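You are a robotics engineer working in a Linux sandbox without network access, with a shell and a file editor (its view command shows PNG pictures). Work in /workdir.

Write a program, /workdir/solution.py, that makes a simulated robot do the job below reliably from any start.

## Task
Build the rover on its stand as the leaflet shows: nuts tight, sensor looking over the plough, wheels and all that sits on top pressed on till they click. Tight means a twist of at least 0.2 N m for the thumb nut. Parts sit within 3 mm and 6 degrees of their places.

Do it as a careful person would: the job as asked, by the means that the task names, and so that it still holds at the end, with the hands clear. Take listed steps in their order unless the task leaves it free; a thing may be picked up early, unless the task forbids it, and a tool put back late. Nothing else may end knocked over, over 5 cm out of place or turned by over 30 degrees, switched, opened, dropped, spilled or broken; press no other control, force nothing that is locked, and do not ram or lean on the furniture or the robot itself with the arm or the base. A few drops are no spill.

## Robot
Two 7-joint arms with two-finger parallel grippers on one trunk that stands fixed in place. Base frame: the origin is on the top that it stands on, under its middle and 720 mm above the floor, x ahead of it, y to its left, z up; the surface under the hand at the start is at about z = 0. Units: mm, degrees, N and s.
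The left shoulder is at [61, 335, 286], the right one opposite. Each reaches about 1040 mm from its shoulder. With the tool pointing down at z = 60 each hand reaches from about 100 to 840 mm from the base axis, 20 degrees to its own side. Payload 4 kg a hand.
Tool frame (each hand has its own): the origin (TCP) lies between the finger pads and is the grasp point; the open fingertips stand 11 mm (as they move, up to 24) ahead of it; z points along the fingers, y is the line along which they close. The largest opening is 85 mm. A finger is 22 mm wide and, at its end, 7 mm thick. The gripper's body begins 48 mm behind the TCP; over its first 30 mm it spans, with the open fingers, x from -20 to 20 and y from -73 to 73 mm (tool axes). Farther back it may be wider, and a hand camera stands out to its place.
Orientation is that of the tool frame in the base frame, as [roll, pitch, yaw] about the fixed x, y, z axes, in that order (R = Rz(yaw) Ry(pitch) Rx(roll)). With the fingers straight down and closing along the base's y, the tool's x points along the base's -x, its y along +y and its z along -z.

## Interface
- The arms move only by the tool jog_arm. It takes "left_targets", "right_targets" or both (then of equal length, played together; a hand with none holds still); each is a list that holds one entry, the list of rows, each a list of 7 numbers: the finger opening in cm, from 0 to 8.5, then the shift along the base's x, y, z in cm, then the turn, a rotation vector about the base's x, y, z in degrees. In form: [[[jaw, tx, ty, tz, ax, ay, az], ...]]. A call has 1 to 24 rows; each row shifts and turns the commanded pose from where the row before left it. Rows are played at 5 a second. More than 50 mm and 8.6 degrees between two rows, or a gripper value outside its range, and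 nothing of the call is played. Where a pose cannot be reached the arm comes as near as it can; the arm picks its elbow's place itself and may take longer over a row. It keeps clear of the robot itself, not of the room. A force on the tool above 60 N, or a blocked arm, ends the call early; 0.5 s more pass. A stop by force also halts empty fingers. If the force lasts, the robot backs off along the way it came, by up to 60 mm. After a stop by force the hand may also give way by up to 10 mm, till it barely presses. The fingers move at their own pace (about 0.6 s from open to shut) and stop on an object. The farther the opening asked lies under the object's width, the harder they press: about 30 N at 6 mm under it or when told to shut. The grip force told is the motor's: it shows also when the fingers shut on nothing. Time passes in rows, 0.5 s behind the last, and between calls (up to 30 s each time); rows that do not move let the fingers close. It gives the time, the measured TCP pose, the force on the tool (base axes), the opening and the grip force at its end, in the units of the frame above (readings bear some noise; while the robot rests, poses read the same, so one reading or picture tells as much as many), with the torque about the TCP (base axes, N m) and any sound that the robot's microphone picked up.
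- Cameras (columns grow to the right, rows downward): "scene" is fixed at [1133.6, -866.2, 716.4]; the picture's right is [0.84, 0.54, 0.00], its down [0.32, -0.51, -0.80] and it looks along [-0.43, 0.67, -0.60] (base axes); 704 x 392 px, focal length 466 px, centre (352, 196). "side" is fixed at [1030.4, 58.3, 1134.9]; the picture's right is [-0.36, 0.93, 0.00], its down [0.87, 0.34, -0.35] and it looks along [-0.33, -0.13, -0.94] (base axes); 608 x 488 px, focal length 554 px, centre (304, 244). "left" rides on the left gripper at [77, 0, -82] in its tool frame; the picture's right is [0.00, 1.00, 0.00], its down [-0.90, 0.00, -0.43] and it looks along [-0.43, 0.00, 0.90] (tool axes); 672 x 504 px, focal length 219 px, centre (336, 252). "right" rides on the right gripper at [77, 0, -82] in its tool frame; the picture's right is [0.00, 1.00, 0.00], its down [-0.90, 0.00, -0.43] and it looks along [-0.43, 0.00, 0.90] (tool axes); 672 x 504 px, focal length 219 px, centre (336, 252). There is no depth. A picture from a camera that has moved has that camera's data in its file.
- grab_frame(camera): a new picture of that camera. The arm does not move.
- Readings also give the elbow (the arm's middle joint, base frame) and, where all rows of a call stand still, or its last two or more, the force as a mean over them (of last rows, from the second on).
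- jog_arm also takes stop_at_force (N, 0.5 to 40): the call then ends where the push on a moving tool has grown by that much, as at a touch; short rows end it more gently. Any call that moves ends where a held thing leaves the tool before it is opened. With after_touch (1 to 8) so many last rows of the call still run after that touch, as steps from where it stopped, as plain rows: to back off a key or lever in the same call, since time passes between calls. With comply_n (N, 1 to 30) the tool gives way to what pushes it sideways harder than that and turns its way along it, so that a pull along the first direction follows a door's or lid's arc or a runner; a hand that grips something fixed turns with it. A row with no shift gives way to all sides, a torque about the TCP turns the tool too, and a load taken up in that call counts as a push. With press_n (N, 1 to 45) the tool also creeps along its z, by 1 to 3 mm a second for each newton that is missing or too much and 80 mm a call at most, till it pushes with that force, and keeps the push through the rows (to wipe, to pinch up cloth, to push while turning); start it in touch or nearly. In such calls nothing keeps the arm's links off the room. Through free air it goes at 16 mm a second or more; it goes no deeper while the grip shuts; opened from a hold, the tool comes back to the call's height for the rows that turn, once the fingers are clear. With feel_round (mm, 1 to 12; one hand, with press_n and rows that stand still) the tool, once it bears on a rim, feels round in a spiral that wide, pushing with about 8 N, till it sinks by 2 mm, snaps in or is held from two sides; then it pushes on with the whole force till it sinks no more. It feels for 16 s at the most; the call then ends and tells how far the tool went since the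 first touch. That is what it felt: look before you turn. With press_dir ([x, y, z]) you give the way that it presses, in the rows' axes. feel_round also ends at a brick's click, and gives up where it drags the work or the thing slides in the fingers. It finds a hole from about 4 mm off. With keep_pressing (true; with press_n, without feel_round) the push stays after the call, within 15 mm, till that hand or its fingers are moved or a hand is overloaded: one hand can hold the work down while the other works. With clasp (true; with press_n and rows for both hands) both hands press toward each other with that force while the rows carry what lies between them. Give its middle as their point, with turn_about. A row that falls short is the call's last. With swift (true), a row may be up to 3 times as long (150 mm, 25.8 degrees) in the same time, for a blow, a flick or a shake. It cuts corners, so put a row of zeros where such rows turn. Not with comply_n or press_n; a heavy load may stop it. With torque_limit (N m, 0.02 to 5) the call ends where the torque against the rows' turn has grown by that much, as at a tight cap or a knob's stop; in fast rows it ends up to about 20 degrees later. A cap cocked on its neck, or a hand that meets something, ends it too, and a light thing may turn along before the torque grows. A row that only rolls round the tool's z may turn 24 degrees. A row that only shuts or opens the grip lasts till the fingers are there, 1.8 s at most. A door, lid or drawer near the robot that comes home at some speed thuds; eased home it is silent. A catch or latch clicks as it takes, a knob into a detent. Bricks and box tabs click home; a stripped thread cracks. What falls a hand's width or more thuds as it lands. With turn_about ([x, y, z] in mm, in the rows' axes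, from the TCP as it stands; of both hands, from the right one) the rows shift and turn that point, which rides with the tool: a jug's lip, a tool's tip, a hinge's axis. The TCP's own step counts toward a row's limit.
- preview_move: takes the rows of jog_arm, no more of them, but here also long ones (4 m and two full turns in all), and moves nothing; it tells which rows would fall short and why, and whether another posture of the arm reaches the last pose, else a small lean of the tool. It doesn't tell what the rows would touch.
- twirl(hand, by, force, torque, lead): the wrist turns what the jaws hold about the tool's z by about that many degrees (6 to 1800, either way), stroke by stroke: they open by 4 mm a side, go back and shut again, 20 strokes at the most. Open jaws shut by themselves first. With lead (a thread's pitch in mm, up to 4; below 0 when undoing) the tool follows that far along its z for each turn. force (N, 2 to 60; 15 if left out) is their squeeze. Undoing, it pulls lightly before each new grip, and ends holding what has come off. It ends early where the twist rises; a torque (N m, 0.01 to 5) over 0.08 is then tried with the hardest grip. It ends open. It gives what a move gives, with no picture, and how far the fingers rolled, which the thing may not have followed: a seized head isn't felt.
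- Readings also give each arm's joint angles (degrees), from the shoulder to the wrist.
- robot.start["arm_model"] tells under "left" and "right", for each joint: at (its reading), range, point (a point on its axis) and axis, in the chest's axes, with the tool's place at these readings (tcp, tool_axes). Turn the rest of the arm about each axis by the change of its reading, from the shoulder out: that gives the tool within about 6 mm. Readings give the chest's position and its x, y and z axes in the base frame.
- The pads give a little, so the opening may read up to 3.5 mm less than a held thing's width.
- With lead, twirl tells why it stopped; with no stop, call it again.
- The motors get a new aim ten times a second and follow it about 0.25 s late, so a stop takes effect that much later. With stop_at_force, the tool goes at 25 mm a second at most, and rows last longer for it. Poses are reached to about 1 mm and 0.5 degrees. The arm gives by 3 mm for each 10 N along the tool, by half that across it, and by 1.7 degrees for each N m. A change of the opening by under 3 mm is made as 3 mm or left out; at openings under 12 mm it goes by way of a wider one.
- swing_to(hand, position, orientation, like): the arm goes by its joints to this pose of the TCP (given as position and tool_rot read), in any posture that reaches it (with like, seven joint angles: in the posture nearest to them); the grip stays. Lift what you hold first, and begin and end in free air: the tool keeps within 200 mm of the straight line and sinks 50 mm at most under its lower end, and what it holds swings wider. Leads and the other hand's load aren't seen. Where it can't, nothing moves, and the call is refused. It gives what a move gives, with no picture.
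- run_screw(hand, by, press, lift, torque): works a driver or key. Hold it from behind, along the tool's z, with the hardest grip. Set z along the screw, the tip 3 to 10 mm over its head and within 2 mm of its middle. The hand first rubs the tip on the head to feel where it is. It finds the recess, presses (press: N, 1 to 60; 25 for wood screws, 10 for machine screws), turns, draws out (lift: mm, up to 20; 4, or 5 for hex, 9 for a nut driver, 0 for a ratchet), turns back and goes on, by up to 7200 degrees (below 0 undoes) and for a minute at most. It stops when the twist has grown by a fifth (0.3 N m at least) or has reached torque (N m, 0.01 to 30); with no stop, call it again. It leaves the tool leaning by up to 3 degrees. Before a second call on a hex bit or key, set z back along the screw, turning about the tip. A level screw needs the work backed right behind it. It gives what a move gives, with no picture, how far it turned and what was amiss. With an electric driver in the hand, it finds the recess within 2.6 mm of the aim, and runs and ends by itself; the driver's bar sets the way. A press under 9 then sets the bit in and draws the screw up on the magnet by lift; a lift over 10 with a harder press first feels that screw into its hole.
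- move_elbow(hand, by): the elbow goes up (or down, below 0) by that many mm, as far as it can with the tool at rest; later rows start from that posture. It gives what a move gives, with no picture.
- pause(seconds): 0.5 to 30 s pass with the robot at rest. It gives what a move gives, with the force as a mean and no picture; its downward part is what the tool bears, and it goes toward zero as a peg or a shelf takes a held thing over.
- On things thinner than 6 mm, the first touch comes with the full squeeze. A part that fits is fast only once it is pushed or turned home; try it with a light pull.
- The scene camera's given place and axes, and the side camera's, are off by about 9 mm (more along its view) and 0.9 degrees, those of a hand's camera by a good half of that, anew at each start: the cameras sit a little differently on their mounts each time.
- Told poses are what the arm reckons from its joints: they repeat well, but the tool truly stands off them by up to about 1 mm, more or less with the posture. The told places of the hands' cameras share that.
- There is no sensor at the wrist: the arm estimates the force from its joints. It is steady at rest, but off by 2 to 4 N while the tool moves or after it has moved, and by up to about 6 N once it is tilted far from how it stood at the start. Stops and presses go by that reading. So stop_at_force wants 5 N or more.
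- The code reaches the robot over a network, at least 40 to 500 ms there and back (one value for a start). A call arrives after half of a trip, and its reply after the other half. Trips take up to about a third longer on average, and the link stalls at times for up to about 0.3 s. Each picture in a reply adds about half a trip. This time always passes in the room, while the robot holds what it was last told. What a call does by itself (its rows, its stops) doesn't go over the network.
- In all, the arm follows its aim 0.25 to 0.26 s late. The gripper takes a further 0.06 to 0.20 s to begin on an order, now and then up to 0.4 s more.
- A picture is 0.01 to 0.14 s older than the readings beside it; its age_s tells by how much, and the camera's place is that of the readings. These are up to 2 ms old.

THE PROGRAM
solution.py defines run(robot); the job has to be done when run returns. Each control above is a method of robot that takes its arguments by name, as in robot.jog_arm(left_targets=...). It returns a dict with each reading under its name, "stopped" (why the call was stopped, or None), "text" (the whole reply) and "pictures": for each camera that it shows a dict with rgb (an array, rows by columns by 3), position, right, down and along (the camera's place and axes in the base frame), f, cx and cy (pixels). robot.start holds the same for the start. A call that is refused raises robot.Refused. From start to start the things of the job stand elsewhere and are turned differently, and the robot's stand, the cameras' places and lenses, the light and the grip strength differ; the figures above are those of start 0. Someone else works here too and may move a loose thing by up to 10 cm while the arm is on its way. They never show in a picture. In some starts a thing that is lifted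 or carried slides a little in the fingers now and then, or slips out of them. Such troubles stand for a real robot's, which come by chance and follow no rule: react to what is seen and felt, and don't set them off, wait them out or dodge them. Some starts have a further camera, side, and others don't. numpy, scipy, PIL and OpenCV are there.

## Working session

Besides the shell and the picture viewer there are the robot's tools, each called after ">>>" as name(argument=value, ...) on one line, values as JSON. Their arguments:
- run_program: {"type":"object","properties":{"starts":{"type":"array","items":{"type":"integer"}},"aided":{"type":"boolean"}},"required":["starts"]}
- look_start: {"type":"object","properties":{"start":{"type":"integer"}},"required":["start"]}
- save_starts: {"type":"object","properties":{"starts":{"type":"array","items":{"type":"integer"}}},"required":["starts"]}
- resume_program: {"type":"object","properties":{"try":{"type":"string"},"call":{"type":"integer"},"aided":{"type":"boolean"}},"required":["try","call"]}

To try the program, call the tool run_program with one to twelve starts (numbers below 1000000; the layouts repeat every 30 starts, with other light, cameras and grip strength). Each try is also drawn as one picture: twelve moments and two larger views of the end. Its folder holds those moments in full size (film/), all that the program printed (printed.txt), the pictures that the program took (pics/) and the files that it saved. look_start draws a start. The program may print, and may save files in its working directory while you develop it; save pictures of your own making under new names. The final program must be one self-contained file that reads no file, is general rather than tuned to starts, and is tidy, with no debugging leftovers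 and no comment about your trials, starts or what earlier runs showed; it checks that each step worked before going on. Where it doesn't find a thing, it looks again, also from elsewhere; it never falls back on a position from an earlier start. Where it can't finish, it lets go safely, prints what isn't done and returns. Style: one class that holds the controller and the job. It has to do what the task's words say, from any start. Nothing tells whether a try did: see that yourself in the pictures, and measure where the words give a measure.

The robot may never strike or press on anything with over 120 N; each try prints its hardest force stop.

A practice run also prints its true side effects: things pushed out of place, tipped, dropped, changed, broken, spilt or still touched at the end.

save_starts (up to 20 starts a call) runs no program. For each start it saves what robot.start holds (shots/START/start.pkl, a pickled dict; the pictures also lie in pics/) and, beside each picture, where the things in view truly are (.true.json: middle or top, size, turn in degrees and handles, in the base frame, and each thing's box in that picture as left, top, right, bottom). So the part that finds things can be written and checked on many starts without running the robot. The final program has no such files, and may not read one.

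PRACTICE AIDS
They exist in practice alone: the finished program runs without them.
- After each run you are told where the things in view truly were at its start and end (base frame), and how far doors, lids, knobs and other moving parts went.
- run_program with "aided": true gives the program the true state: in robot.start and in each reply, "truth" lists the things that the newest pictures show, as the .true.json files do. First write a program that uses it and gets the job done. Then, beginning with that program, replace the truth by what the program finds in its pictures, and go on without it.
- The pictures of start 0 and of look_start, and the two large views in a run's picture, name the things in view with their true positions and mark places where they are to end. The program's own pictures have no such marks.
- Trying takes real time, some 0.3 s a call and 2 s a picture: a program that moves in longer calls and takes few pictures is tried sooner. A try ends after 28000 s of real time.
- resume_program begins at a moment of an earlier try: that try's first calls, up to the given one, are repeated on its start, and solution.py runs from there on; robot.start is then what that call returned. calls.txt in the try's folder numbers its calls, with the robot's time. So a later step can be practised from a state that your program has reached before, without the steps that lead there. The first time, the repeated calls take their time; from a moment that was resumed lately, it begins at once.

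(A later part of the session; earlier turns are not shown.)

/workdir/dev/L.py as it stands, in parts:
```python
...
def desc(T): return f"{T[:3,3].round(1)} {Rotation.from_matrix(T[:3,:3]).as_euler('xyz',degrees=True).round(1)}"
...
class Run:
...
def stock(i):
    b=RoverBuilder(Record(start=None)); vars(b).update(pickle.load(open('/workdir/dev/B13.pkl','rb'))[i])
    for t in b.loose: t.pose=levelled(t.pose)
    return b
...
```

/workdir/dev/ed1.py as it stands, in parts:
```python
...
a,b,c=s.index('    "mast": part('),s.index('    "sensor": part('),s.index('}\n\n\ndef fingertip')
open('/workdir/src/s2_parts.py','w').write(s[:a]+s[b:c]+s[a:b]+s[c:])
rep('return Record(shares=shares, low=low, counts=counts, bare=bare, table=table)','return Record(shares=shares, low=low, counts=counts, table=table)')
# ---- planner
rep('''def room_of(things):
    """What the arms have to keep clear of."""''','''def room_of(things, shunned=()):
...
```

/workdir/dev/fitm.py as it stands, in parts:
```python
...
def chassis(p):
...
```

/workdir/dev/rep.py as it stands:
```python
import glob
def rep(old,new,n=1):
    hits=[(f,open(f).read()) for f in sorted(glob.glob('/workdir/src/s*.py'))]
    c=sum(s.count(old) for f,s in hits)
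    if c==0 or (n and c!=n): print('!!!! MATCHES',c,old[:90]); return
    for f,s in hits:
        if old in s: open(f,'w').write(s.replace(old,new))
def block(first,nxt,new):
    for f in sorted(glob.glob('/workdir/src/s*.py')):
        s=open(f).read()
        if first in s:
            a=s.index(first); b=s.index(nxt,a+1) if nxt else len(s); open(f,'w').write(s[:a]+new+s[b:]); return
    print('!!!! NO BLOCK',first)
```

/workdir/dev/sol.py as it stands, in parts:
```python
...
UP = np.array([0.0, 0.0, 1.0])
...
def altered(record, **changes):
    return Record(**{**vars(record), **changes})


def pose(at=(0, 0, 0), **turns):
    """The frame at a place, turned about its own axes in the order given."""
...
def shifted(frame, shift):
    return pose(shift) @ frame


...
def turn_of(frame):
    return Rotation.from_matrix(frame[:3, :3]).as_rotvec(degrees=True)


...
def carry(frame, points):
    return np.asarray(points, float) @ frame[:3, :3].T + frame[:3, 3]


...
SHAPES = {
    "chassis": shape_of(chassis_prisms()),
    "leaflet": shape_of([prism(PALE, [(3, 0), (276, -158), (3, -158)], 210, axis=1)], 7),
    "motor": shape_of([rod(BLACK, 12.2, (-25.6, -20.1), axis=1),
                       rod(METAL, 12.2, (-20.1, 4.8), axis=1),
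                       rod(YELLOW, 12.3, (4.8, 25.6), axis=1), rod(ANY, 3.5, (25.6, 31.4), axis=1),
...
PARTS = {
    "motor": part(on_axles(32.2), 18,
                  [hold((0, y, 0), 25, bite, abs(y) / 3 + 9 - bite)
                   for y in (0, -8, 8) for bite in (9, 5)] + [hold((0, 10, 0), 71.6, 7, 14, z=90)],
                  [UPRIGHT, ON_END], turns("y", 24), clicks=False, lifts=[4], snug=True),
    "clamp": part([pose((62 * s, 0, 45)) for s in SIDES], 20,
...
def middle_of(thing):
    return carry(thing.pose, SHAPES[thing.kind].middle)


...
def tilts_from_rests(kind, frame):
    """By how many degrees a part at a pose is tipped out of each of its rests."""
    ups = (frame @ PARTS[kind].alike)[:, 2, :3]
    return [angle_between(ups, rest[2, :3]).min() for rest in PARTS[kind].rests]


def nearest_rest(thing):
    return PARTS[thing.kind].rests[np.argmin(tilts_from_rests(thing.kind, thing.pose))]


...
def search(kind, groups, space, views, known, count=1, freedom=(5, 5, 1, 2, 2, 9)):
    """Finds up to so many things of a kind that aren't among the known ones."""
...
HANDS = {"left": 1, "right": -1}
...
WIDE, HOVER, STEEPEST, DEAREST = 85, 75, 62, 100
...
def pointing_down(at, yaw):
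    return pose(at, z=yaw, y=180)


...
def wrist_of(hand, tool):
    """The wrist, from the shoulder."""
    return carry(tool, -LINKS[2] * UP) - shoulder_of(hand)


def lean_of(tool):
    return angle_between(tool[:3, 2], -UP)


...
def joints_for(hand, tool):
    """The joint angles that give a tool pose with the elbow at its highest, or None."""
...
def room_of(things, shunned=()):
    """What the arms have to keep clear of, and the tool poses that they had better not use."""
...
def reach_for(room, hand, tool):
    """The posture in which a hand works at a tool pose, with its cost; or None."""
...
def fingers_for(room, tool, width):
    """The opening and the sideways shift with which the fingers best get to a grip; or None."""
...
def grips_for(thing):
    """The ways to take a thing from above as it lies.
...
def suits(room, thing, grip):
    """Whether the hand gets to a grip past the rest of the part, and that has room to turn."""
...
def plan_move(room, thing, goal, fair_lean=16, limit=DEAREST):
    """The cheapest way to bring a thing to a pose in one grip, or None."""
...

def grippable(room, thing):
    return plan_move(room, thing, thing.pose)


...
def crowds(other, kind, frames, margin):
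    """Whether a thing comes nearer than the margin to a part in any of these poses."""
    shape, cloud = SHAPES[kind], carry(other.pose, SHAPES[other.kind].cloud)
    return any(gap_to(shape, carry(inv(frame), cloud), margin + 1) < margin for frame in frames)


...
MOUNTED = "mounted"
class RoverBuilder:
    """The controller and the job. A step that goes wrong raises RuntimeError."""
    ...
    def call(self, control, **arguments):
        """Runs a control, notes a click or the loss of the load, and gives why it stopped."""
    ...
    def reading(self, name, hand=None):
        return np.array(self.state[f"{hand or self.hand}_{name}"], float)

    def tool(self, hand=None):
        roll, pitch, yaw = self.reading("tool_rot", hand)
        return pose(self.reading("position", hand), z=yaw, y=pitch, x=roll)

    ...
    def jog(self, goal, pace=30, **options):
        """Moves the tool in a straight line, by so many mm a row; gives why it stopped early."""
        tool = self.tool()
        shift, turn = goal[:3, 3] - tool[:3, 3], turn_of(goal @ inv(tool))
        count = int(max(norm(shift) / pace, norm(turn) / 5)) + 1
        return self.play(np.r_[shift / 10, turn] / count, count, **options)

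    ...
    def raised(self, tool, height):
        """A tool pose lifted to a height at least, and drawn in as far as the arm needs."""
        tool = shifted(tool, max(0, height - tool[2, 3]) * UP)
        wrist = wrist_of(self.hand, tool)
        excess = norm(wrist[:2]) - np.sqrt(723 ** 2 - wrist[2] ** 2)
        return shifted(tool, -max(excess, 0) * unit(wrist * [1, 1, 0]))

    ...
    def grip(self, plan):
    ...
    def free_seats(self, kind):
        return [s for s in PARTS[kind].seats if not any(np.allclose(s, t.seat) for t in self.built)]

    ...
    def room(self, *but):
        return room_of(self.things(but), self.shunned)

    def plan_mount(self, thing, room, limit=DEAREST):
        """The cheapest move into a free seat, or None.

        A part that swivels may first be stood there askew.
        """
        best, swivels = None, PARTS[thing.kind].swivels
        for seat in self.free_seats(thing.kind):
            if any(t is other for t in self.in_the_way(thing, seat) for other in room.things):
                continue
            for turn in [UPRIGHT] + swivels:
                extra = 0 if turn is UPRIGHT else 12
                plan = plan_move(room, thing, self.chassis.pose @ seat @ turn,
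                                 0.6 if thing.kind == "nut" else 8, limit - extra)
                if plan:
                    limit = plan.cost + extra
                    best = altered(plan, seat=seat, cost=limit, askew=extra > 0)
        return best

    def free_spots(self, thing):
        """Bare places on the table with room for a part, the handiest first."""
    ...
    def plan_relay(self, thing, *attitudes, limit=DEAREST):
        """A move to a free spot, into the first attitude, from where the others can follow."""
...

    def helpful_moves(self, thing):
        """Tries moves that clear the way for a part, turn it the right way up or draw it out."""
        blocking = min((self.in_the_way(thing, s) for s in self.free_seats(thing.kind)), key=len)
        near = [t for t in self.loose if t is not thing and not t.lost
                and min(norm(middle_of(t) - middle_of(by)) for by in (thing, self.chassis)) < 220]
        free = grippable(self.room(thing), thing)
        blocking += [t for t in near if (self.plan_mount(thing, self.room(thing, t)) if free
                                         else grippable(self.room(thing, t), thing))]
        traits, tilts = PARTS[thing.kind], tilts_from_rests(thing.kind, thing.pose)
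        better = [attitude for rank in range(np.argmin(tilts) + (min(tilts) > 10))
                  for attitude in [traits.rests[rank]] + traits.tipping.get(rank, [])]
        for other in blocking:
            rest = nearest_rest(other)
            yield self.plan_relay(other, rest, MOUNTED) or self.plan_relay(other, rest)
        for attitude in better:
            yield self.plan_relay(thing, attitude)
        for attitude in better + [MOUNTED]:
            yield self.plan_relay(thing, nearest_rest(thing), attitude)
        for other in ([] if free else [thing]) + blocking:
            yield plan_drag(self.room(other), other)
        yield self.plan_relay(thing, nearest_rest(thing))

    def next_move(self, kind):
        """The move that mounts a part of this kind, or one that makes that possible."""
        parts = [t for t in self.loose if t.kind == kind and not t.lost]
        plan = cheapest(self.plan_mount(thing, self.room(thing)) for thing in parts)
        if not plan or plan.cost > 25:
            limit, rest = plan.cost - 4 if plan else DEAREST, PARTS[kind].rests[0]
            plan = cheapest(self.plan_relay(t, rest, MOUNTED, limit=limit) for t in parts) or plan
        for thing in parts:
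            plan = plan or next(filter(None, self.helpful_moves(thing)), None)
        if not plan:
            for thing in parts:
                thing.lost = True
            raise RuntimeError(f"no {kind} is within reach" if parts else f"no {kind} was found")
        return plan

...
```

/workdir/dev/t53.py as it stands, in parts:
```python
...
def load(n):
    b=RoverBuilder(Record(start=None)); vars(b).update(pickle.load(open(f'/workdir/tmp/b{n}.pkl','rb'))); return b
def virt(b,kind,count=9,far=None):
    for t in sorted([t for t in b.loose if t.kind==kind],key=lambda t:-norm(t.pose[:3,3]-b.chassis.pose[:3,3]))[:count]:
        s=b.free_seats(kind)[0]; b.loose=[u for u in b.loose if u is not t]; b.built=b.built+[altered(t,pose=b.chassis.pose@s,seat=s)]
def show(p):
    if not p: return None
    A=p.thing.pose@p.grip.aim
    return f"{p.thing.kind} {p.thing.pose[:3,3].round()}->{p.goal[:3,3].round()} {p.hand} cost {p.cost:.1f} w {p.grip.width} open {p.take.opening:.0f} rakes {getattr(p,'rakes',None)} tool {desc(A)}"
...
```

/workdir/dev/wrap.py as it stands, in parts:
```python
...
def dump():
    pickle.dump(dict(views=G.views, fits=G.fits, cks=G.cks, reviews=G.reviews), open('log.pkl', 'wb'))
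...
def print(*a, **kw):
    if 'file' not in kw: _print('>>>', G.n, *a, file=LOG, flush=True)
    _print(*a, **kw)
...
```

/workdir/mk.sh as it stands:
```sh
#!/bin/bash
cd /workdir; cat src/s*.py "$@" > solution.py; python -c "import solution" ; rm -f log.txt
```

```bash
cd /workdir/dev && cat > t55.py <<'E'
from t53 import *
ST={}
for f in sorted(glob.glob('/workdir/runs/*/log.pkl')):
    nm=f.split('/')[-2]; n=int(nm.split('start')[1])
    try:
        R=Run(nm); k,c=R.cks[0]
    except Exception as e: continue
    if c['built'] or len(c['loose'])!=18 or any(t.lost for t in c['loose']): continue
    ST[n%30]=(nm,c)
B=pickle.load(open('B13.pkl','rb'))
for i in B:
    if i not in ST: ST[i]=('B13',{k:v for k,v in vars(stock(i)).items() if k not in('robot','state','rover')})
print(sorted(ST))
pickle.dump(ST,open('ST.pkl','wb'))
from scipy.spatial import cKDTree
G={}
for i,(nm,c) in sorted(ST.items()):
    b=RoverBuilder(Record(start=None)); vars(b).update(c)
    for t in b.loose:
        if t.kind in('nut','clamp','sensor','battery','deck','controller'):
            P=carry(t.pose,SHAPES[t.kind].cloud)[:,:2]
            d=cKDTree(b.room(t).cloud[:,:2]).query(P)[0].min(); dc=cKDTree(carry(b.chassis.pose,SHAPES['chassis'].cloud)[:,:2]).query(P)[0].min()
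            G.setdefault(t.kind,[]).append((round(d),round(dc),i,carry(inv(b.chassis.pose),middle_of(t))[:2].round().astype(int).tolist()))
for k in G: print(k,sorted(G[k])[:9])
print(sorted(G['nut'],key=lambda a:a[1])[:20])
E
python t55.py
```

```text
[0, 1, 2, 3, 4, 5, 6, 7, 8, 9, 10, 11, 12, 13, 14, 15, 16, 17, 18, 19, 20, 21, 22, 23, 24, 25, 26, 27, 28, 29]
battery [(27, 27, 2, [186, 5]), (27, 27, 3, [-112, -134]), (28, 164, 28, [137, -254]), (29, 193, 21, [180, -279]), (33, 321, 6, [-145, -430]), (36, 138, 11, [206, -190]), (38, 150, 29, [138, -258]), (39, 39, 10, [175, -120]), (40, 208, 23, [-22, -317])]
deck [(21, 107, 9, [-132, -194]), (23, 184, 29, [-211, -264]), (23, 203, 7, [-177, -286]), (28, 143, 21, [-89, -272]), (30, 162, 2, [-170, -261]), (32, 155, 17, [-88, -250]), (33, 68, 4, [-140, -193]), (33, 188, 6, [-81, -303]), (38, 225, 12, [-238, -322])]
controller [(1, 1, 13, [118, 92]), (19, 159, 17, [-25, 264]), (26, 190, 23, [198, 270]), (27, 220, 10, [173, 314]), (28, 177, 9, [224, 249]), (30, 257, 8, [118, 361]), (31, 31, 6, [-101, 129]), (32, 262, 16, [158, 362]), (34, 82, 29, [110, 174])]
clamp [(1, 1, 11, [79, -80]), (10, 10, 20, [-142, 58]), (10, 158, 2, [-42, 268]), (12, 211, 7, [216, -274]), (13, 164, 0, [-42, 250]), (15, 191, 18, [128, 296]), (16, 16, 18, [87, -100]), (18, 18, 9, [-154, -58]), (19, 19, 26, [-23, -108])]
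sensor [(17, 34, 13, [-13, 115]), (19, 19, 9, [86, 99]), (21, 23, 2, [48, 105]), (25, 307, 26, [-56, 386]), (25, 382, 18, [-64, 461]), (27, 27, 24, [160, -26]), (27, 183, 8, [165, 261]), (28, 139, 22, [172, 212]), (30, 60, 27, [-17, 149])]
nut [(2, 2, 4, [-105, -76]), (8, 139, 16, [118, 214]), (12, 12, 12, [85, 87]), (14, 60, 14, [-124, -134]), (15, 42, 16, [-127, 115]), (17, 17, 14, [64, 93]), (20, 41, 2, [127, 114]), (21, 59, 22, [-20, -139]), (21, 159, 10, [-155, -228])]
[(2, 2, 4, [-105, -76]), (12, 12, 12, [85, 87]), (17, 17, 14, [64, 93]), (23, 23, 3, [-150, 39]), (26, 26, 19, [149, -70]), (27, 27, 1, [-155, 2]), (26, 29, 0, [-61, 105]), (32, 32, 21, [-13, 112]), (33, 33, 0, [-54, -108]), (33, 33, 22, [-161, 7]), (32, 36, 9, [-134, 104]), (37, 37, 18, [-150, 92]), (37, 37, 26, [-161, 50]), (33, 37, 29, [-126, -109]), (20, 41, 2, [127, 114]), (39, 41, 18, [-169, -22]), (15, 42, 16, [-127, 115]), (45, 45, 8, [-153, -101]), (38, 46, 7, [-168, -71]), (50, 50, 27, [-114, 125])]
```

```bash
cd /workdir/dev && cat > t56.py <<'E'
from t53 import *
from scipy.spatial import cKDTree
import copy
ST=pickle.load(open('ST.pkl','rb'))
def fresh(i):
    b=RoverBuilder(Record(start=None)); vars(b).update(copy.deepcopy(ST[i][1])); b.shunned=[]
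    for t in b.loose: t.studied=False
    return b
def case(kind,seed,lo=8,hi=30):
    rng=np.random.default_rng(seed); b=fresh(seed%30); t=[t for t in b.loose if t.kind==kind][0]
    tree=cKDTree(b.room(t).cloud[:,:2]); ch=cKDTree(carry(b.chassis.pose,SHAPES['chassis'].cloud)[:,:2])
    while 1:
        T=b.chassis.pose@pose((*rng.uniform(-200,200,2),0),z=rng.uniform(0,360)); T[2,3]=t.pose[2,3]
        P=carry(T,SHAPES[kind].cloud)[:,:2]
        if ch.query(P)[0].min()<hi and tree.query(P)[0].min()>lo: break
    t.pose=T; return b,t
def upto(b,t):
    for k in PARTS:
        if k==t.kind: break
        virt(b,k)
    b.loose=[u for u in b.loose if u is not t]; virt(b,t.kind); b.loose.append(t)
if __name__=='__main__':
    kind=sys.argv[1]; bad=[]
    for seed in range(int(sys.argv[2])):
        b,t=case(kind,seed); g0=grippable(b.room(t),t); upto(b,t); g1=grippable(b.room(t),t)
        if not g1:
            t0=time.time()
            try: p=b.next_move(kind); o=f"{p.thing.kind} w{p.grip.width} rakes {getattr(p,'rakes',None)} cost {p.cost:.0f}"
            except RuntimeError as e: o='STUCK'
            print(seed,carry(inv(b.chassis.pose),t.pose[:3,3])[:2].round(),'start',g0 and round(g0.cost),o,round(time.time()-t0),flush=True)
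E
(timeout 550 python t56.py nut 150 > ../tmp/n.txt &  timeout 550 python t56.py sensor 150 > ../tmp/s.txt; wait); cat ../tmp/n.txt; echo; cat ../tmp/s.txt
```

```text
18 [-40.  87.] start 1 wheel w57.6 rakes None cost 3 5
62 [133.  55.] start None battery w44 rakes None cost 15 3
75 [ 46. -86.] start 2 wheel w57.6 rakes None cost 4 4
121 [39. 87.] start 0 wheel w57.6 rakes None cost 2 4

5 [138. -43.] start 1 sensor w0 rakes False cost 17 4
14 [144.  57.] start 1 sensor w0 rakes False cost 17 6
18 [-40.  87.] start 0 sensor w0 rakes False cost 21 7
31 [142.  72.] start 6 sensor w0 rakes False cost 17 4
32 [-51. 102.] start 3 sensor w0 rakes False cost 14 9
39 [ 66. 106.] start 5 sensor w0 rakes False cost 16 8
41 [153. -52.] start 5 sensor w0 rakes False cost 16 5
43 [101. -95.] start 5 sensor w0 rakes False cost 18 6
44 [ 90. -89.] start 3 sensor w0 rakes False cost 19 6
51 [122.  93.] start 5 sensor w0 rakes False cost 19 5
57 [-28.  91.] start 0 sensor w0 rakes False cost 15 10
64 [139. -42.] start 1 sensor w0 rakes False cost 16 6
65 [143.  52.] start 5 sensor w0 rakes False cost 18 4
66 [-12. -95.] start 4 sensor w0 rakes False cost 15 11
70 [-48.  90.] start 11 sensor w0 rakes False cost 17 7
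73 [-19.  97.] start 3 sensor w0 rakes False cost 14 11
80 [ 57. -92.] start 10 sensor w0 rakes False cost 17 7
86 [145. -76.] start 7 sensor w0 rakes False cost 17 3
87 [ 104. -107.] start 4 sensor w0 rakes False cost 14 6
89 [-94. -78.] start 0 sensor w0 rakes False cost 16 7
90 [149. -35.] start 6 sensor w0 rakes False cost 16 4
94 [ -84. -101.] start 0 sensor w0 rakes False cost 14 8
99 [108. 101.] start 5 sensor w0 rakes False cost 16 7
101 [148. -54.] start 2 sensor w0 rakes False cost 16 4
105 [153.  16.] start 5 sensor w0 rakes False cost 16 5
108 [142.  53.] start 5 sensor w0 rakes False cost 16 4
112 [150. -54.] start 5 sensor w0 rakes False cost 16 4
116 [147. -12.] start 5 sensor w0 rakes False cost 16 3
118 [130.  61.] start 5 sensor w0 rakes False cost 23 3
120 [158.  43.] start 5 sensor w0 rakes False cost 16 4
121 [39. 87.] start 0 sensor w0 rakes False cost 24 6
130 [140.  20.] start 4 sensor w0 rakes False cost 16 4
133 [ 43. 101.] start 1 sensor w0 rakes False cost 18 7
134 [112. -79.] start 3 sensor w0 rakes False cost 24 4
140 [ 92. -80.] start 3 sensor w0 rakes False cost 20 4
141 [111.  94.] start 4 sensor w0 rakes False cost 17 5
143 [-74.  98.] start 0 sensor w0 rakes False cost 16 7
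145 [85. 90.] start 8 sensor w0 rakes False cost 21 7
148 [150. -70.] start 6 sensor w0 rakes False cost 16 4
```

```bash
cd /workdir/dev && python - <<'E'
from rep import *
rep('''    def helpful_moves(self, thing):
''','''    def plan_aside(self, thing):
        """A move of a part to a free spot, if it can be one from which it is mounted directly."""
        rest = nearest_rest(thing)
        return self.plan_relay(thing, rest, MOUNTED) or self.plan_relay(thing, rest)

    def shut_in(self, plan):
        """The loose parts that could hardly be gripped any more once a part is in its seat."""
        for thing in self.loose if plan.seat is not None else ():
            if thing is plan.thing or thing.lost or not crowds(thing, plan.thing.kind, [plan.goal], 70):
                continue
            room = self.room(thing, plan.thing)
            later = room_of(room.things + [altered(plan.thing, pose=plan.goal)], self.shunned)
            now = grippable(room, thing)
            if now and not grippable(later, thing, now.cost + 20):
                yield thing

    def helpful_moves(self, thing):
''')
rep('''        for other in blocking:
            rest = nearest_rest(other)
            yield self.plan_relay(other, rest, MOUNTED) or self.plan_relay(other, rest)
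''','''        yield from map(self.plan_aside, blocking)
''')
rep('''def grippable(room, thing):
    return plan_move(room, thing, thing.pose)
''','''def grippable(room, thing, limit=DEAREST):
    return plan_move(room, thing, thing.pose, limit=limit)
''')
rep('''        for thing in parts:
            plan = plan or next(filter(None, self.helpful_moves(thing)), None)
''','''        if plan:
            return next(filter(None, map(self.plan_aside, self.shut_in(plan))), plan)
        for thing in parts:
            plan = plan or next(filter(None, self.helpful_moves(thing)), None)
''')
E
cat > t57.py <<'E'
from t56 import *
def whole(b,kinds=PARTS):
    o=[]
    for kind in kinds:
        for n in range(12):
            if not b.free_seats(kind): break
            try: p=b.next_move(kind)
            except RuntimeError as e: return o+[f'STUCK {kind}']
            t=p.thing
            if p.grip.width and p.seat is not None and not p.askew:
                b.loose=[u for u in b.loose if u is not t]; b.built=b.built+[altered(t,pose=p.goal,seat=p.seat)]
            else:
                o.append(f"{kind}:{t.kind}{'' if p.grip.width else ' RAKE' if p.rakes else ' TOP'}({p.cost:.0f})"); t.pose=p.goal
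                if min(tilts_from_rests(t.kind,t.pose))>3 and p.grip.width and p.seat is None: o.append('tipped'); virt(b,t.kind)
        else: return o+[f'LOOP {kind}']
    return o
if __name__=='__main__':
    k=int(sys.argv[2])
    for i in range(k,int(sys.argv[3]),2):
        t0=time.time()
        b=fresh(i) if sys.argv[1]=='-' else case(sys.argv[1],i)[0]
        print(i,*whole(b),f'{time.time()-t0:.0f}s',flush=True)
E
(timeout 570 python t57.py - 0 30 > ../tmp/n.txt & sleep 2; timeout 560 python t57.py - 1 30 > ../tmp/s.txt; wait); sort -n ../tmp/n.txt ../tmp/s.txt
```

```text
0 plough:plough(40) sensor:sensor(18) tipped 25s
1 sensor:sensor(21) 15s
2 nut:nut(8) wheel:sensor(32) 18s
3 wheel:battery(12) 18s
4 motor:motor(14) nut:nut(1) sensor:sensor(14) tipped 22s
5 clamp:clamp(6) sensor:sensor(25) 18s
6 motor:motor(18) nut:nut(1) wheel:controller(4) 28s
7 nut:nut(8) wheel:plough(32) 22s
8 nut:nut(4) sensor:sensor(10) tipped 15s
9 motor:motor(25) wheel:sensor TOP(15) wheel:sensor(24) 58s
10 sensor:sensor(19) 21s
11 motor:motor(14) clamp:clamp(21) clamp:clamp TOP(16) nut:nut(12) sensor:sensor(23) 34s
12 motor:motor(15) nut:nut(2) nut:nut TOP(26) nut:nut(7) sensor:sensor(31) 26s
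13 motor:motor(15) clamp:clamp(10) nut:nut(11) wheel:controller(15) wheel:sensor(19) 28s
14 16s
15 clamp:clamp(8) sensor:sensor(24) 16s
16 nut:nut(3) sensor:sensor(33) sensor:sensor(28) tipped 26s
17 plough:plough(35) sensor:sensor(18) tipped 24s
18 sensor:sensor(21) 21s
19 nut:nut(15) plough:plough(33) 16s
20 nut:nut(7) nut:nut(8) 15s
21 12s
22 13s
23 motor:motor(7) plough:plough(35) sensor:sensor(21) 25s
24 nut:nut(1) 12s
25 clamp:clamp(23) nut:nut(10) 14s
26 clamp:clamp(33) controller:controller(23) 24s
27 plough:plough(36) 15s
28 nut:nut(10) plough:plough(35) 22s
29 motor:motor(16) clamp:clamp(18) plough:plough(35) 27s
```

```bash
cd /workdir/dev && cat > t58.py <<'E'
from t57 import *
for i,kind in ((12,'nut'),(9,'sensor'),(11,'clamp')):
    b=fresh(i); t=min([t for t in b.loose if t.kind==kind],key=lambda t:norm(t.pose[:3,3]-b.chassis.pose[:3,3]))
    print(ST[i][0],desc(t.pose),b.chassis.pose[:3,3],show(grippable(b.room(t),t)),show(b.plan_aside(t)))
    room=b.room(t); n=0
    for g in sorted(grips_for(t),key=lambda g:g.cost):
        T=t.pose@g.aim; f=fingers_for(room,T,g.across)
        r={h:(round(norm(wrist_of(h,T))),round(norm(wrist_of(h,shifted(T,75*UP)))),round(norm(wrist_of(h,T@pose(-75*UP)))),joints_for(h,T) is not None,bool(reach_for(room,h,T))) for h in HANDS}
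        if f and min(v[0] for v in r.values())<730 and n<14: n+=1; print('  ',round(lean_of(T)),desc(T),g.width,'fing',round(f.cost,1),suits(room,t,g),r)
b=load(102); print(whole(b,list(PARTS)[:3]))
E
python t58.py; grep -h DRAG ../runs/0{1,2,3}*/log.txt | wc -l; for n in 9 39 69 99 129 11 41 71 101 12 42 72; do for d in ../runs/*_start$n; do echo $d; grep -h "DRAG" $d/log.txt 2>/dev/null; grep -h Trying $d/printed.txt | head -5; done; done
```

```text
023_start72 [726.7 -62.7   0.5] [-0.   0.  -0.5] [ 641.41 -149.98    0.  ] None None
   0 [726.7 -62.7  28.6] [180.    0.  -90.5] 28 fing 0.0 True {'left': (776, 784, 784, False, False), 'right': (720, 729, 729, True, False)}
   0 [726.7 -62.7  28.6] [-180.     0.    89.5] 28 fing 0.0 True {'left': (776, 784, 784, False, False), 'right': (720, 729, 729, True, False)}
   0 [726.7 -62.7  28.6] [180.    0.   59.5] 28 fing 12.1 True {'left': (776, 784, 784, False, False), 'right': (720, 729, 729, True, False)}
   0 [726.7 -62.7  28.6] [-180.     0.  -120.5] 28 fing 12.1 True {'left': (776, 784, 784, False, False), 'right': (720, 729, 729, True, False)}
   24 [726.7 -59.3  31. ] [180.  -24.  -90.5] 28 fing 0.0 True {'left': (719, 725, 714, True, False), 'right': (777, 784, 799, False, False)}
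   24 [726.7 -59.3  31. ] [-180.    24.    89.5] 28 fing 0.0 True {'left': (719, 725, 714, True, False), 'right': (777, 784, 799, False, False)}
031_start69 [ 678.4 -103.3   -1. ] [ -0.   -0.  113.8] [ 590.76 -199.06    0.  ] sensor [ 678. -103.   -1.]->[ 678. -103.   -1.] right cost 3.5 w 44 open 60 rakes None tool [676.8 -99.6  43.7] [180.   12.  113.8] sensor [ 678. -103.   -1.]->[420. 279.   1.] right cost 26.7 w 44 open 60 rakes None tool [ 677.2 -100.6   41.9] [-180.     0.   -66.2]
   0 [ 677.2 -100.6   41.9] [180.    0.  113.8] 44 fing 0.2 True {'left': (755, 766, 766, False, False), 'right': (662, 673, 673, True, True)}
   0 [ 677.2 -100.6   41.9] [-180.     0.   -66.2] 44 fing 0.2 True {'left': (755, 766, 766, False, False), 'right': (662, 673, 673, True, True)}
   12 [676.8 -99.6  43.7] [180.   12.  113.8] 44 fing 0.0 True {'left': (700, 711, 698, True, True), 'right': (661, 672, 672, True, True)}
   12 [ 677.7 -101.6   43.7] [180.  -12.  113.8] 44 fing 1.0 True {'left': (812, 821, 834, False, False), 'right': (668, 679, 681, True, True)}
   12 [ 677.7 -101.6   43.7] [-180.    12.   -66.2] 44 fing 1.0 True {'left': (812, 821, 834, False, False), 'right': (668, 679, 681, True, True)}
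   12 [676.8 -99.6  43.7] [-180.   -12.   -66.2] 44 fing 0.0 True {'left': (700, 711, 698, True, True), 'right': (661, 672, 672, True, True)}
   0 [ 678.4 -103.3   40.9] [180.    0.  113.8] 44 fing 1.9 True {'left': (758, 768, 768, False, False), 'right': (662, 673, 673, True, True)}
   0 [ 678.4 -103.3   40.9] [-180.     0.   -66.2] 44 fing 1.9 True {'left': (758, 768, 768, False, False), 'right': (662, 673, 673, True, True)}
   12 [ 678.  -102.3   42.7] [180.   12.  113.8] 44 fing 0.2 True {'left': (703, 713, 700, True, True), 'right': (660, 671, 672, True, True)}
   12 [ 678.9 -104.4   42.7] [180.  -12.  113.8] 44 fing 5.0 True {'left': (814, 823, 836, False, False), 'right': (669, 680, 682, True, True)}
   12 [ 678.9 -104.4   42.7] [-180.    12.   -66.2] 44 fing 5.0 True {'left': (814, 823, 836, False, False), 'right': (669, 680, 682, True, True)}
   12 [ 678.  -102.3   42.7] [-180.   -12.   -66.2] 44 fing 0.2 True {'left': (703, 713, 700, True, True), 'right': (660, 671, 672, True, True)}
   24 [676.1 -98.1  44.5] [180.   24.  113.8] 44 fing 4.3 True {'left': (648, 657, 632, True, True), 'right': (665, 674, 677, True, True)}
   24 [ 678.3 -103.1   44.5] [180.  -24.  113.8] 44 fing 5.5 True {'left': (866, 873, 899, False, False), 'right': (680, 688, 695, True, True)}
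023_start71 [ 720.4 -231.     0.9] [-0.  -0.  91.4] [ 641.49 -150.78    0.  ] None None
['motor:motor(17)', 'motor:nut(12)', 'nut:nut(2)']
44
../runs/013_start9
../runs/021_start39
@402 t1050.0 wheel: sensor from [ 677.8 -104.4   -1.7] to [653.1 -79.6  -1.7] right cost 1 lean 0/0 DRAG
../runs/029_start69
Trying again: the right hand felt something in its way.
../runs/031_start69
@383 t981.9 wheel: sensor from [ 678.4 -103.3   -1. ] to [653.7 -78.6  -1. ] right cost 15 lean 0/0 DRAG
Trying again: the sensor didn't slide along.
Trying again: the controller isn't where it was.
Trying again: the sensor sits badly in the fingers.
../runs/033_start99
Trying again: the sensor didn't slide along.
Trying again: the sensor sits badly in the fingers.
Trying again: the sensor isn't where it was.
../runs/041_start129
Trying again: the motor isn't where it was.
Trying again: the sensor didn't slide along.
../runs/013_start11
../runs/015_start11
Trying again: swing_to was refused: it found no way there; nothing moved.
Trying again: the left hand can't get there.
Trying again: the left hand can't get there.
Trying again: the left hand can't get there.
Trying again: the left hand can't get there.
../runs/022_start41
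@209 t366.6 clamp: clamp from [ 720.1 -229.5    0.7] to [ 790.1 -229.5    0.7] right cost 8 lean 24/24 DRAG
../runs/023_start71
@201 t330.6 clamp: clamp from [ 720.4 -231.     0.9] to [ 790.4 -231.     0.9] right cost 8 lean 24/24 DRAG
../runs/041_start101
Trying again: the right hand felt something in its way.
Trying again: the controller sits badly in the fingers.
../runs/015_start12
@309 t740.8 nut: nut from [725.9 -63.5   0.2] to [760.9 -63.5   0.2] right cost 5 lean 24/24 DRAG
@325 t774.6 nut: nut from [715.2 -69.    0.1] to [690.5 -44.2   0.1] right cost 19 lean 0/0 DRAG
@340 t815.2 nut: nut from [707.6 -59.2  13.7] to [672.6 -59.2  13.7] right cost 3 lean 24/24 DRAG
@355 t854.4 nut: nut from [671.4 -37.7  15.2] to [646.6 -62.5  15.2] right cost 2 lean 0/0 DRAG
@370 t886.5 nut: nut from [653.4 -56.4  15.4] to [618.4 -56.4  15.4] right cost 0 lean 0/0 DRAG
@385 t931.1 nut: nut from [623.6 -56.   15.3] to [588.6 -56.   15.3] right cost 1 lean 0/0 DRAG
@400 t975.9 nut: nut from [594.3 -55.7  15.4] to [569.6 -31.   15.4] left cost 0 lean 0/0 DRAG
@416 t1027.2 nut: nut from [572.1 -32.7  15.2] to [572.1   2.3  15.2] left cost 0 lean 0/0 DRAG
Trying again: the fingers missed the nut.
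Trying again: the nut slipped out of the fingers.
../runs/022_start42
@272 t717.4 nut: nut from [726.  -62.8   0.2] to [761.  -62.8   0.2] right cost 5 lean 24/24 DRAG
@289 t771.5 nut: nut from [719.2 -69.2  -0.4] to [694.4 -44.5  -0.4] right cost 25 lean 0/0 DRAG
Trying again: the nut sits badly in the fingers.
Trying again: the sensor sits badly in the fingers.
Trying again: the right hand met something on its way.
Trying again: the right hand met something on its way.
Trying again: the right hand met something on its way.
../runs/023_start72
@269 t626.9 nut: nut from [726.7 -62.7   0.5] to [761.7 -62.7   0.5] right cost 5 lean 24/24 DRAG
```

```bash
cd /workdir; grep -n -A14 "^def nearest_rest\|^def tilts_from_rests\|^def resting\|^def levelled" src/s*.py | cut -d- -f3- | head -70; cat tmp/probe.py; python - <<'E'
import pickle
s=pickle.load(open('/workdir/shots/0/start.pkl','rb'))
m=s['arm_model']['right']; print(m if not isinstance(m,dict) else {k:v for k,v in m.items()})
E
```

```text
src/s4_search.py:118:def resting(shape, attitude, lift=0):
    return shifted(attitude, (lift - lowest(shape, attitude)) * UP)


def overlap(thing, other):
    """The share of a thing that lies inside another."""
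    own, others = SHAPES[thing.kind], SHAPES[other.kind]
    if norm(middle_of(thing) - middle_of(other)) > own.radius + others.radius:
        return 0
    gaps = distance_to(others, carry(inv(other.pose) @ thing.pose, own.cloud))
    return np.mean(gaps < (-1 if other.kind == "chassis" else 1))


def nearest_views(views, point, count=4):
    showing = [v for v in views if sample(v.open, project(v, point[None]))[0]]

src/s4_search.py:171:def levelled(frame):
    """The pose, with an axis that is all but upright set upright."""
    axis = frame[:3, abs(frame[2, :3]).argmax()]
    lean = np.degrees(np.cross(axis * np.sign(axis[2]), UP))
    return turned(frame, lean) if norm(lean) < 4 else frame


def twist_between(kind, one, other):
    """The angle between poses of a thing, given the turns that leave its look the same."""
    alike = PARTS[kind].alike if kind in PARTS and not PARTS[kind].marked else UPRIGHT[None]
    traces = np.einsum("...ij,kji->...k", one[:3, :3].T @ other[..., :3, :3], alike[:, :3, :3])
    return np.degrees(np.arccos(np.clip((traces.max(-1) - 1) / 2, -1, 1)))


src/s4_search.py:185:def tilts_from_rests(kind, frame):
    """By how many degrees a part at a pose is tipped out of each of its rests."""
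    ups = (frame @ PARTS[kind].alike)[:, 2, :3]
    return [angle_between(ups, rest[2, :3]).min() for rest in PARTS[kind].rests]


src/s4_search.py:191:def nearest_rest(thing):
    return PARTS[thing.kind].rests[np.argmin(tilts_from_rests(thing.kind, thing.pose))]


@lru_cache(maxsize=None)
def attitudes(kind):
    """For each way in which a part can lie on the table or in its rack, its possible headings."""
    shape, traits, groups = SHAPES[kind], PARTS[kind], []
    headings = turns("z", 12 if shape.radius < 25 else 24 if shape.radius < 60 else 48)
    standing = [resting(shape, UPRIGHT, lift) for lift in traits.lifts]
    for rest in standing + [resting(shape, attitude) for attitude in traits.rests]:
        repeats = sum(twist_between(kind, rest, heading @ rest) < 1 for heading in headings)
        groups.append([heading @ rest for heading in headings[:len(headings) // repeats]])
    return groups

def run(robot):
    print("\n".join(l for l in robot.start["text"].split("\n") if not any(k in l for k in ("chest", "joint", "elbow", "torque:"))))
{'at': [-31.24, 32.98, -69.95, 86.55, 31.09, 82.19, 140.13], 'range': [[-175.0, 175.0], [-126.0, 126.0], [-175.0, 175.0], [2.0, 145.0], [-175.0, 175.0], [-117.0, 117.0], [-175.0, 175.0]], 'point': [[60.0, -330.0, -128.3], [57.2, -334.6, 0.0], [151.8, -399.4, 176.5], [246.6, -454.3, 356.3], [401.7, -317.3, 331.2], [482.1, -249.8, 316.8], [482.0, -249.7, 149.4]], 'axis': [[0.0, 0.0, 1.0], [0.5186, 0.855, 0.0], [-0.4654, 0.2823, -0.8389], [-0.496, 0.7018, 0.5113], [-0.7597, -0.6359, 0.1358], [-0.6419, 0.7668, -0.0003], [-0.0002, 0.0002, 1.0]], 'slides': [False, False, False, False, False, False, False], 'tcp': [482.1, -249.7, 7.3], 'tool_axes': [[-1.0, -0.0012, -0.0002], [-0.0012, 1.0, -0.0002], [0.0002, -0.0002, -1.0]]}
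```

```bash
cd /workdir/dev && cat > t59.py <<'E'
import glob,re,numpy as np
for f in sorted(glob.glob('/workdir/runs/*/log.txt')):
    L=[l for l in open(f) if l.startswith('@')]
    P=[(re.search(r': (\w+) from \[(.*?)\] to \[(.*?)\] (\w+) cost (\S+) lean (\S+)',l),l) for l in L]
    for i,(m,l) in enumerate(P):
        if 'DRAG' in l:
            a,g=(np.array(m[k].split(),float) for k in (2,3))
            nx=[np.array(q[2].split(),float) for q,_ in P[i+1:] if q[1]==m[1]]
            nx=min(nx[:2],key=lambda p:np.linalg.norm(p-a)) if nx else a*np.nan
            print(f.split('/')[-2],m[1],'rake' if 'rake' in l else 'top',m[6],'want',(g-a)[:2].round(),'got',(nx-a).round())
E
python t59.py
```

```text
015_start10 sensor top 0/0 want [35.  0.] got [-0.  1.  0.]
015_start10 sensor top 0/0 want [35.  0.] got [-38.  37.  -0.]
015_start10 sensor top 0/0 want [35.  0.] got [-0.  0. -0.]
015_start10 sensor top 0/0 want [35.  0.] got [-0. -0.  0.]
015_start10 sensor top 0/0 want [35.  0.] got [ 0. -0.  0.]
015_start10 sensor top 0/0 want [35.  0.] got [nan nan nan]
015_start12 nut top 24/24 want [35.  0.] got [-11.  -6.  -0.]
015_start12 nut top 0/0 want [-25.  25.] got [-8. 10. 14.]
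015_start12 nut top 24/24 want [-35.   0.] got [-36.  22.   2.]
015_start12 nut top 0/0 want [-25. -25.] got [-18. -19.   0.]
015_start12 nut top 0/0 want [-35.   0.] got [-30.   0.  -0.]
015_start12 nut top 0/0 want [-35.   0.] got [-29.   0.   0.]
015_start12 nut top 0/0 want [-25.  25.] got [-22.  23.  -0.]
015_start12 nut top 0/0 want [ 0. 35.] got [nan nan nan]
015_start15 nut top 24/24 want [-25.  25.] got [-20.  22.   0.]
015_start15 nut top 24/24 want [-35.   0.] got [-30.   0.   0.]
015_start15 nut top 0/0 want [-25.  25.] got [-19.  19.   0.]
015_start15 nut top 0/0 want [ 0. 35.] got [ 1. 28. -0.]
015_start15 nut top 0/0 want [ 0. 35.] got [ 1. 31.  0.]
015_start15 nut top 0/0 want [-25.  25.] got [-16. -11.   0.]
015_start15 nut top 0/0 want [  0. -35.] got [24. -8.  0.]
015_start15 nut top 0/0 want [25. 25.] got [23. 22. -0.]
015_start15 nut top 0/0 want [-25.  25.] got [-19.  20.   0.]
015_start15 nut top 0/0 want [-25. -25.] got [nan nan nan]
017_start13 controller top 24/24 want [35.  0.] got [ 0. -1. -0.]
017_start13 controller top 24/24 want [35.  0.] got [36.  1.  0.]
018_start20 plough top 40/40 want [70.  0.] got [ -1.  -0. -32.]
018_start20 mast top 0/0 want [-25.  25.] got [12. 13. 13.]
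018_start20 mast top 0/0 want [ 0. 70.] got [-11.  15.  -0.]
019_start25 nut top 24/24 want [-92.  92.] got [-3.  7. -4.]
020_start37 plough top 0/0 want [-25.  25.] got [ -9.  -1. -31.]
021_start39 sensor top 0/0 want [-25.  25.] got [-10.   8.   9.]
022_start41 clamp top 24/24 want [70.  0.] got [71.  1. -1.]
022_start42 nut top 24/24 want [35.  0.] got [-7. -6. -1.]
022_start42 nut top 0/0 want [-25.  25.] got [-20.  21.   0.]
022_start43 controller top 24/24 want [35.  0.] got [36.  1. -0.]
023_start71 clamp top 24/24 want [70.  0.] got [72. -0. -1.]
023_start72 nut top 24/24 want [35.  0.] got [31.  1. -0.]
023_start73 controller top 24/24 want [35.  0.] got [34.  0. -1.]
026_start60 sensor top 24/24 want [-130.    0.] got [-4. -3. -0.]
026_start60 sensor top 24/24 want [-130.    0.] got [ 13.   5. -14.]
026_start60 sensor top 24/24 want [-50.  50.] got [nan nan nan]
027_start60 sensor rake 40/40 want [-50.  50.] got [-43.  48.   0.]
031_start69 sensor top 0/0 want [-25.  25.] got [ 2. -1.  2.]
```

```bash
cd /workdir/dev && cat > t60.py <<'E'
from t57 import *
b=fresh(9); t=[t for t in b.loose if t.kind=='sensor'][0]
for k in (None,'motor','clamp','nut'):
    if k: virt(b,k)
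    t0=time.time(); print(k,'|',show(grippable(b.room(t),t)),'|',show(b.plan_aside(t)),round(time.time()-t0))
for a in PARTS['sensor'].tipping[0]: print(show(b.plan_relay(t,a)))
print(b.free_spots(t))
E
python t60.py
cat > ../tmp/reach.py <<'E'

def run(robot):
    b = RoverBuilder(robot)
    for hand in ("right",):
        b.hand = hand
        for x in (715, 722, 727, 731):
            T = pointing_down((x, -63, 130), -90)
            T0 = b.raised(pointing_down((690, -63, 130)), 0) if 0 else pointing_down((690, -63, 130), -90)
            b.call("swing_to", hand=hand, position=T0[:3, 3].tolist(), orientation=Rotation.from_matrix(T0[:3, :3]).as_euler("xyz", degrees=True).tolist(), like=joints_for(hand, T0).tolist())
            for goal, kw in ((T, {}), (shifted(T, -25 * UP), dict(pace=4.5, stop_at_force=9)), (T, dict(pace=8))):
                t0 = b.state["time_s"]; s = b.jog(goal, **kw)
                print(x, round(norm(wrist_of(hand, goal)), 1), (b.tool() - goal)[:3, 3].round(1), norm(turn_of(b.tool() @ inv(goal))).round(1), b.reading("joint angles"), b.reading("force"), round(b.state["time_s"] - t0, 1), s)
E
cd .. && ./mk.sh tmp/reach.py
```

```text
None | sensor [ 678. -103.   -1.]->[ 678. -103.   -1.] right cost 3.5 w 44 open 60 rakes None tool [676.8 -99.6  43.7] [180.   12.  113.8] | sensor [ 678. -103.   -1.]->[420. 279.   1.] right cost 26.7 w 44 open 60 rakes None tool [ 677.2 -100.6   41.9] [-180.     0.   -66.2] 2
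motor | sensor [ 678. -103.   -1.]->[ 678. -103.   -1.] right cost 7.2 w 20.6 open 37 rakes None tool [ 677.  -100.    46.1] [-180.     0.    23.8] | None 2
clamp | sensor [ 678. -103.   -1.]->[ 678. -103.   -1.] right cost 7.2 w 20.6 open 37 rakes None tool [ 677.  -100.    46.1] [-180.     0.    23.8] | None 3
nut | sensor [ 678. -103.   -1.]->[ 678. -103.   -1.] right cost 7.2 w 20.6 open 37 rakes None tool [ 677.  -100.    46.1] [-180.     0.    23.8] | None 3
sensor [ 678. -103.   -1.]->[594.  41.  -0.] right cost 10.3 w 20.6 open 37 rakes None tool [ 677.  -100.    46.1] [-180.     0.    23.8]
sensor [ 678. -103.   -1.]->[585.  36.  -1.] right cost 6.6 w 20.6 open 37 rakes None tool [ 677.  -100.    46.1] [-180.     0.    23.8]
[array([580.  ,  40.94,   0.  ]), array([420.  , 260.94,   0.  ]), array([420.  , -19.06,   0.  ]), array([540.  , 240.94,   0.  ]), array([ 420.  , -119.06,    0.  ]), array([ 420.  , -219.06,    0.  ]), array([520.  , 140.94,   0.  ]), array([540.  , -59.06,   0.  ]), array([720.  , 120.94,   0.  ]), array([640.  , 240.94,   0.  ])]
```

>>> resume_program(try="042_start102", call=292)

```text
start 102: the program ran to its end; ended at 761 s after 16 calls; force stops 0; side effects: none; picture: runs/043_start102/film.png
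truly, at the start (base frame, mm): drive motor middle [619.0, -467.0, 16.0], turned -104.0 degrees; drive motor middle [560.0, -452.0, 16.0], turned -104.0 degrees; motor clamp middle [796.0, -292.0, 9.0], turned -48.0 degrees; drive motor middle [810.0, 148.0, 16.0], turned -68.0 degrees; drive motor middle [754.0, 126.0, 16.0], turned -68.0 degrees; motor clamp middle [422.0, 173.0, 9.0], turned -102.0 degrees; rover battery middle [769.0, -498.0, 13.0], turned 154.0 degrees; thumb nut middle [726.0, -63.0, 8.0], turned 158.0 degrees; thumb nut middle [512.0, 315.0, 8.0], turned -48.0 degrees; rover wheel middle [613.0, -330.0, 33.0], turned 84.0 degrees; rover wheel middle [749.0, -4.0, 33.0], turned 92.0 degrees; rover wheel middle [519.0, -321.0, 33.0], turned 84.0 degrees; rover wheel middle [655.0, -7.0, 33.0], turned 92.0 degrees; deck middle [403.0, -471.0, 8.0], turned 52.0 degrees; controller middle [857.0, 292.0, 12.0], turned -36.0 degrees; plough middle [522.0, 143.0, 21.0], turned 91.0 degrees
truly, at the end (base frame, mm): drive motor middle [703.0, -193.0, 42.0], turned 177.0 degrees; drive motor middle [579.0, -192.0, 42.0], turned 172.0 degrees; motor clamp middle [703.0, -151.0, 54.0], turned 90.0 degrees; drive motor middle [704.0, -109.0, 42.0], turned 180.0 degrees; drive motor middle [579.0, -108.0, 42.0], turned 170.0 degrees; motor clamp middle [579.0, -150.0, 54.0], turned -90.0 degrees; rover battery middle [769.0, -498.0, 13.0], turned 154.0 degrees; thumb nut middle [726.0, -63.0, 8.0], turned 158.0 degrees; thumb nut middle [579.0, -150.0, 70.0], turned -138.0 degrees; rover wheel middle [613.0, -330.0, 33.0], turned 84.0 degrees; rover wheel middle [749.0, -4.0, 33.0], turned 92.0 degrees; rover wheel middle [519.0, -321.0, 33.0],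 turned 84.0 degrees; rover wheel middle [655.0, -7.0, 33.0], turned 92.0 degrees; deck middle [403.0, -471.0, 8.0], turned 52.0 degrees; controller middle [857.0, 292.0, 12.0], turned -36.0 degrees; plough middle [522.0, 143.0, 21.0], turned 91.0 degrees
715 723.8 [-0.8  0.7  0. ] 0.4 [21.6 68.9 -2.1 20.9  1.5 90.3 67.7] [0.  0.1 0.9] 1.1 None
715 718.9 [-0.2 -0.3 -0.8] 0.2 [21.8 69.1 -1.9 25.   1.9 85.8 67.5] [ 0.4  0.5 -0.3] 2.0 None
715 723.8 [ 0.6 -0.1 -0.4] 0.5 [21.9 69.9 -1.7 18.6  1.8 91.8 67.2] [-0.4  0.  -0.1] 1.6 None
722 730.2 [ 0.  -0.2 -0.2] 0.5 [21.4 71.5 -2.1 14.9  1.6 93.4 68.1] [-0.2 -0.3 -0.4] 1.2 None
722 725.3 [-0.3 -0.1 -0.1] 0.5 [21.6 71.1 -1.9 20.5  2.  88.3 67.3] [0.3 0.1 0.9] 2.1 None
722 730.2 [0.2 0.1 0. ] 0.3 [21.8 73.  -1.8 11.4  1.9 95.8 68. ] [ 0.5  0.9 -0.8] 1.6 None
727 734.7 [ 0.3 -0.8 -0.2] 0.5 [21.3 74.5 -2.1  8.1  1.6 97.2 68.4] [ 0.1  0.9 -0.2] 1.4 None
727 729.9 [-0.4  0.3  0.5] 0.5 [21.6 73.3 -1.9 15.3  2.  91.2 67.5] [ 0.  -0.6  0.6] 2.0 None
727 734.7 [-0.4  0.  -0.9] 0.3 [ 21.8  77.4  -1.7   1.5   1.9 101.3  68.3] [ 0.8  0.4 -1. ] 1.6 None
731 738.3 [-2.5 -0.5 -1. ] 0.2 [ 2.160e+01  7.750e+01  1.000e-01  1.100e+00 -1.000e-01  1.012e+02
  6.840e+01] [-0.3 -0.4 -0.3] 1.6 None
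731 733.5 [1.2 0.4 0.8] 0.1 [ 21.7  79.   11.6   1.7 -11.6  99.4  68.6] [ 0.1 -0.1 -0.1] 2.4 None
731 738.3 [-1.5 -0.8 -0.3] 0.3 [ 21.9  77.   22.    1.4 -21.9 101.3  68.7] [-0.8  0.9 -0.2] 2.2 None
```

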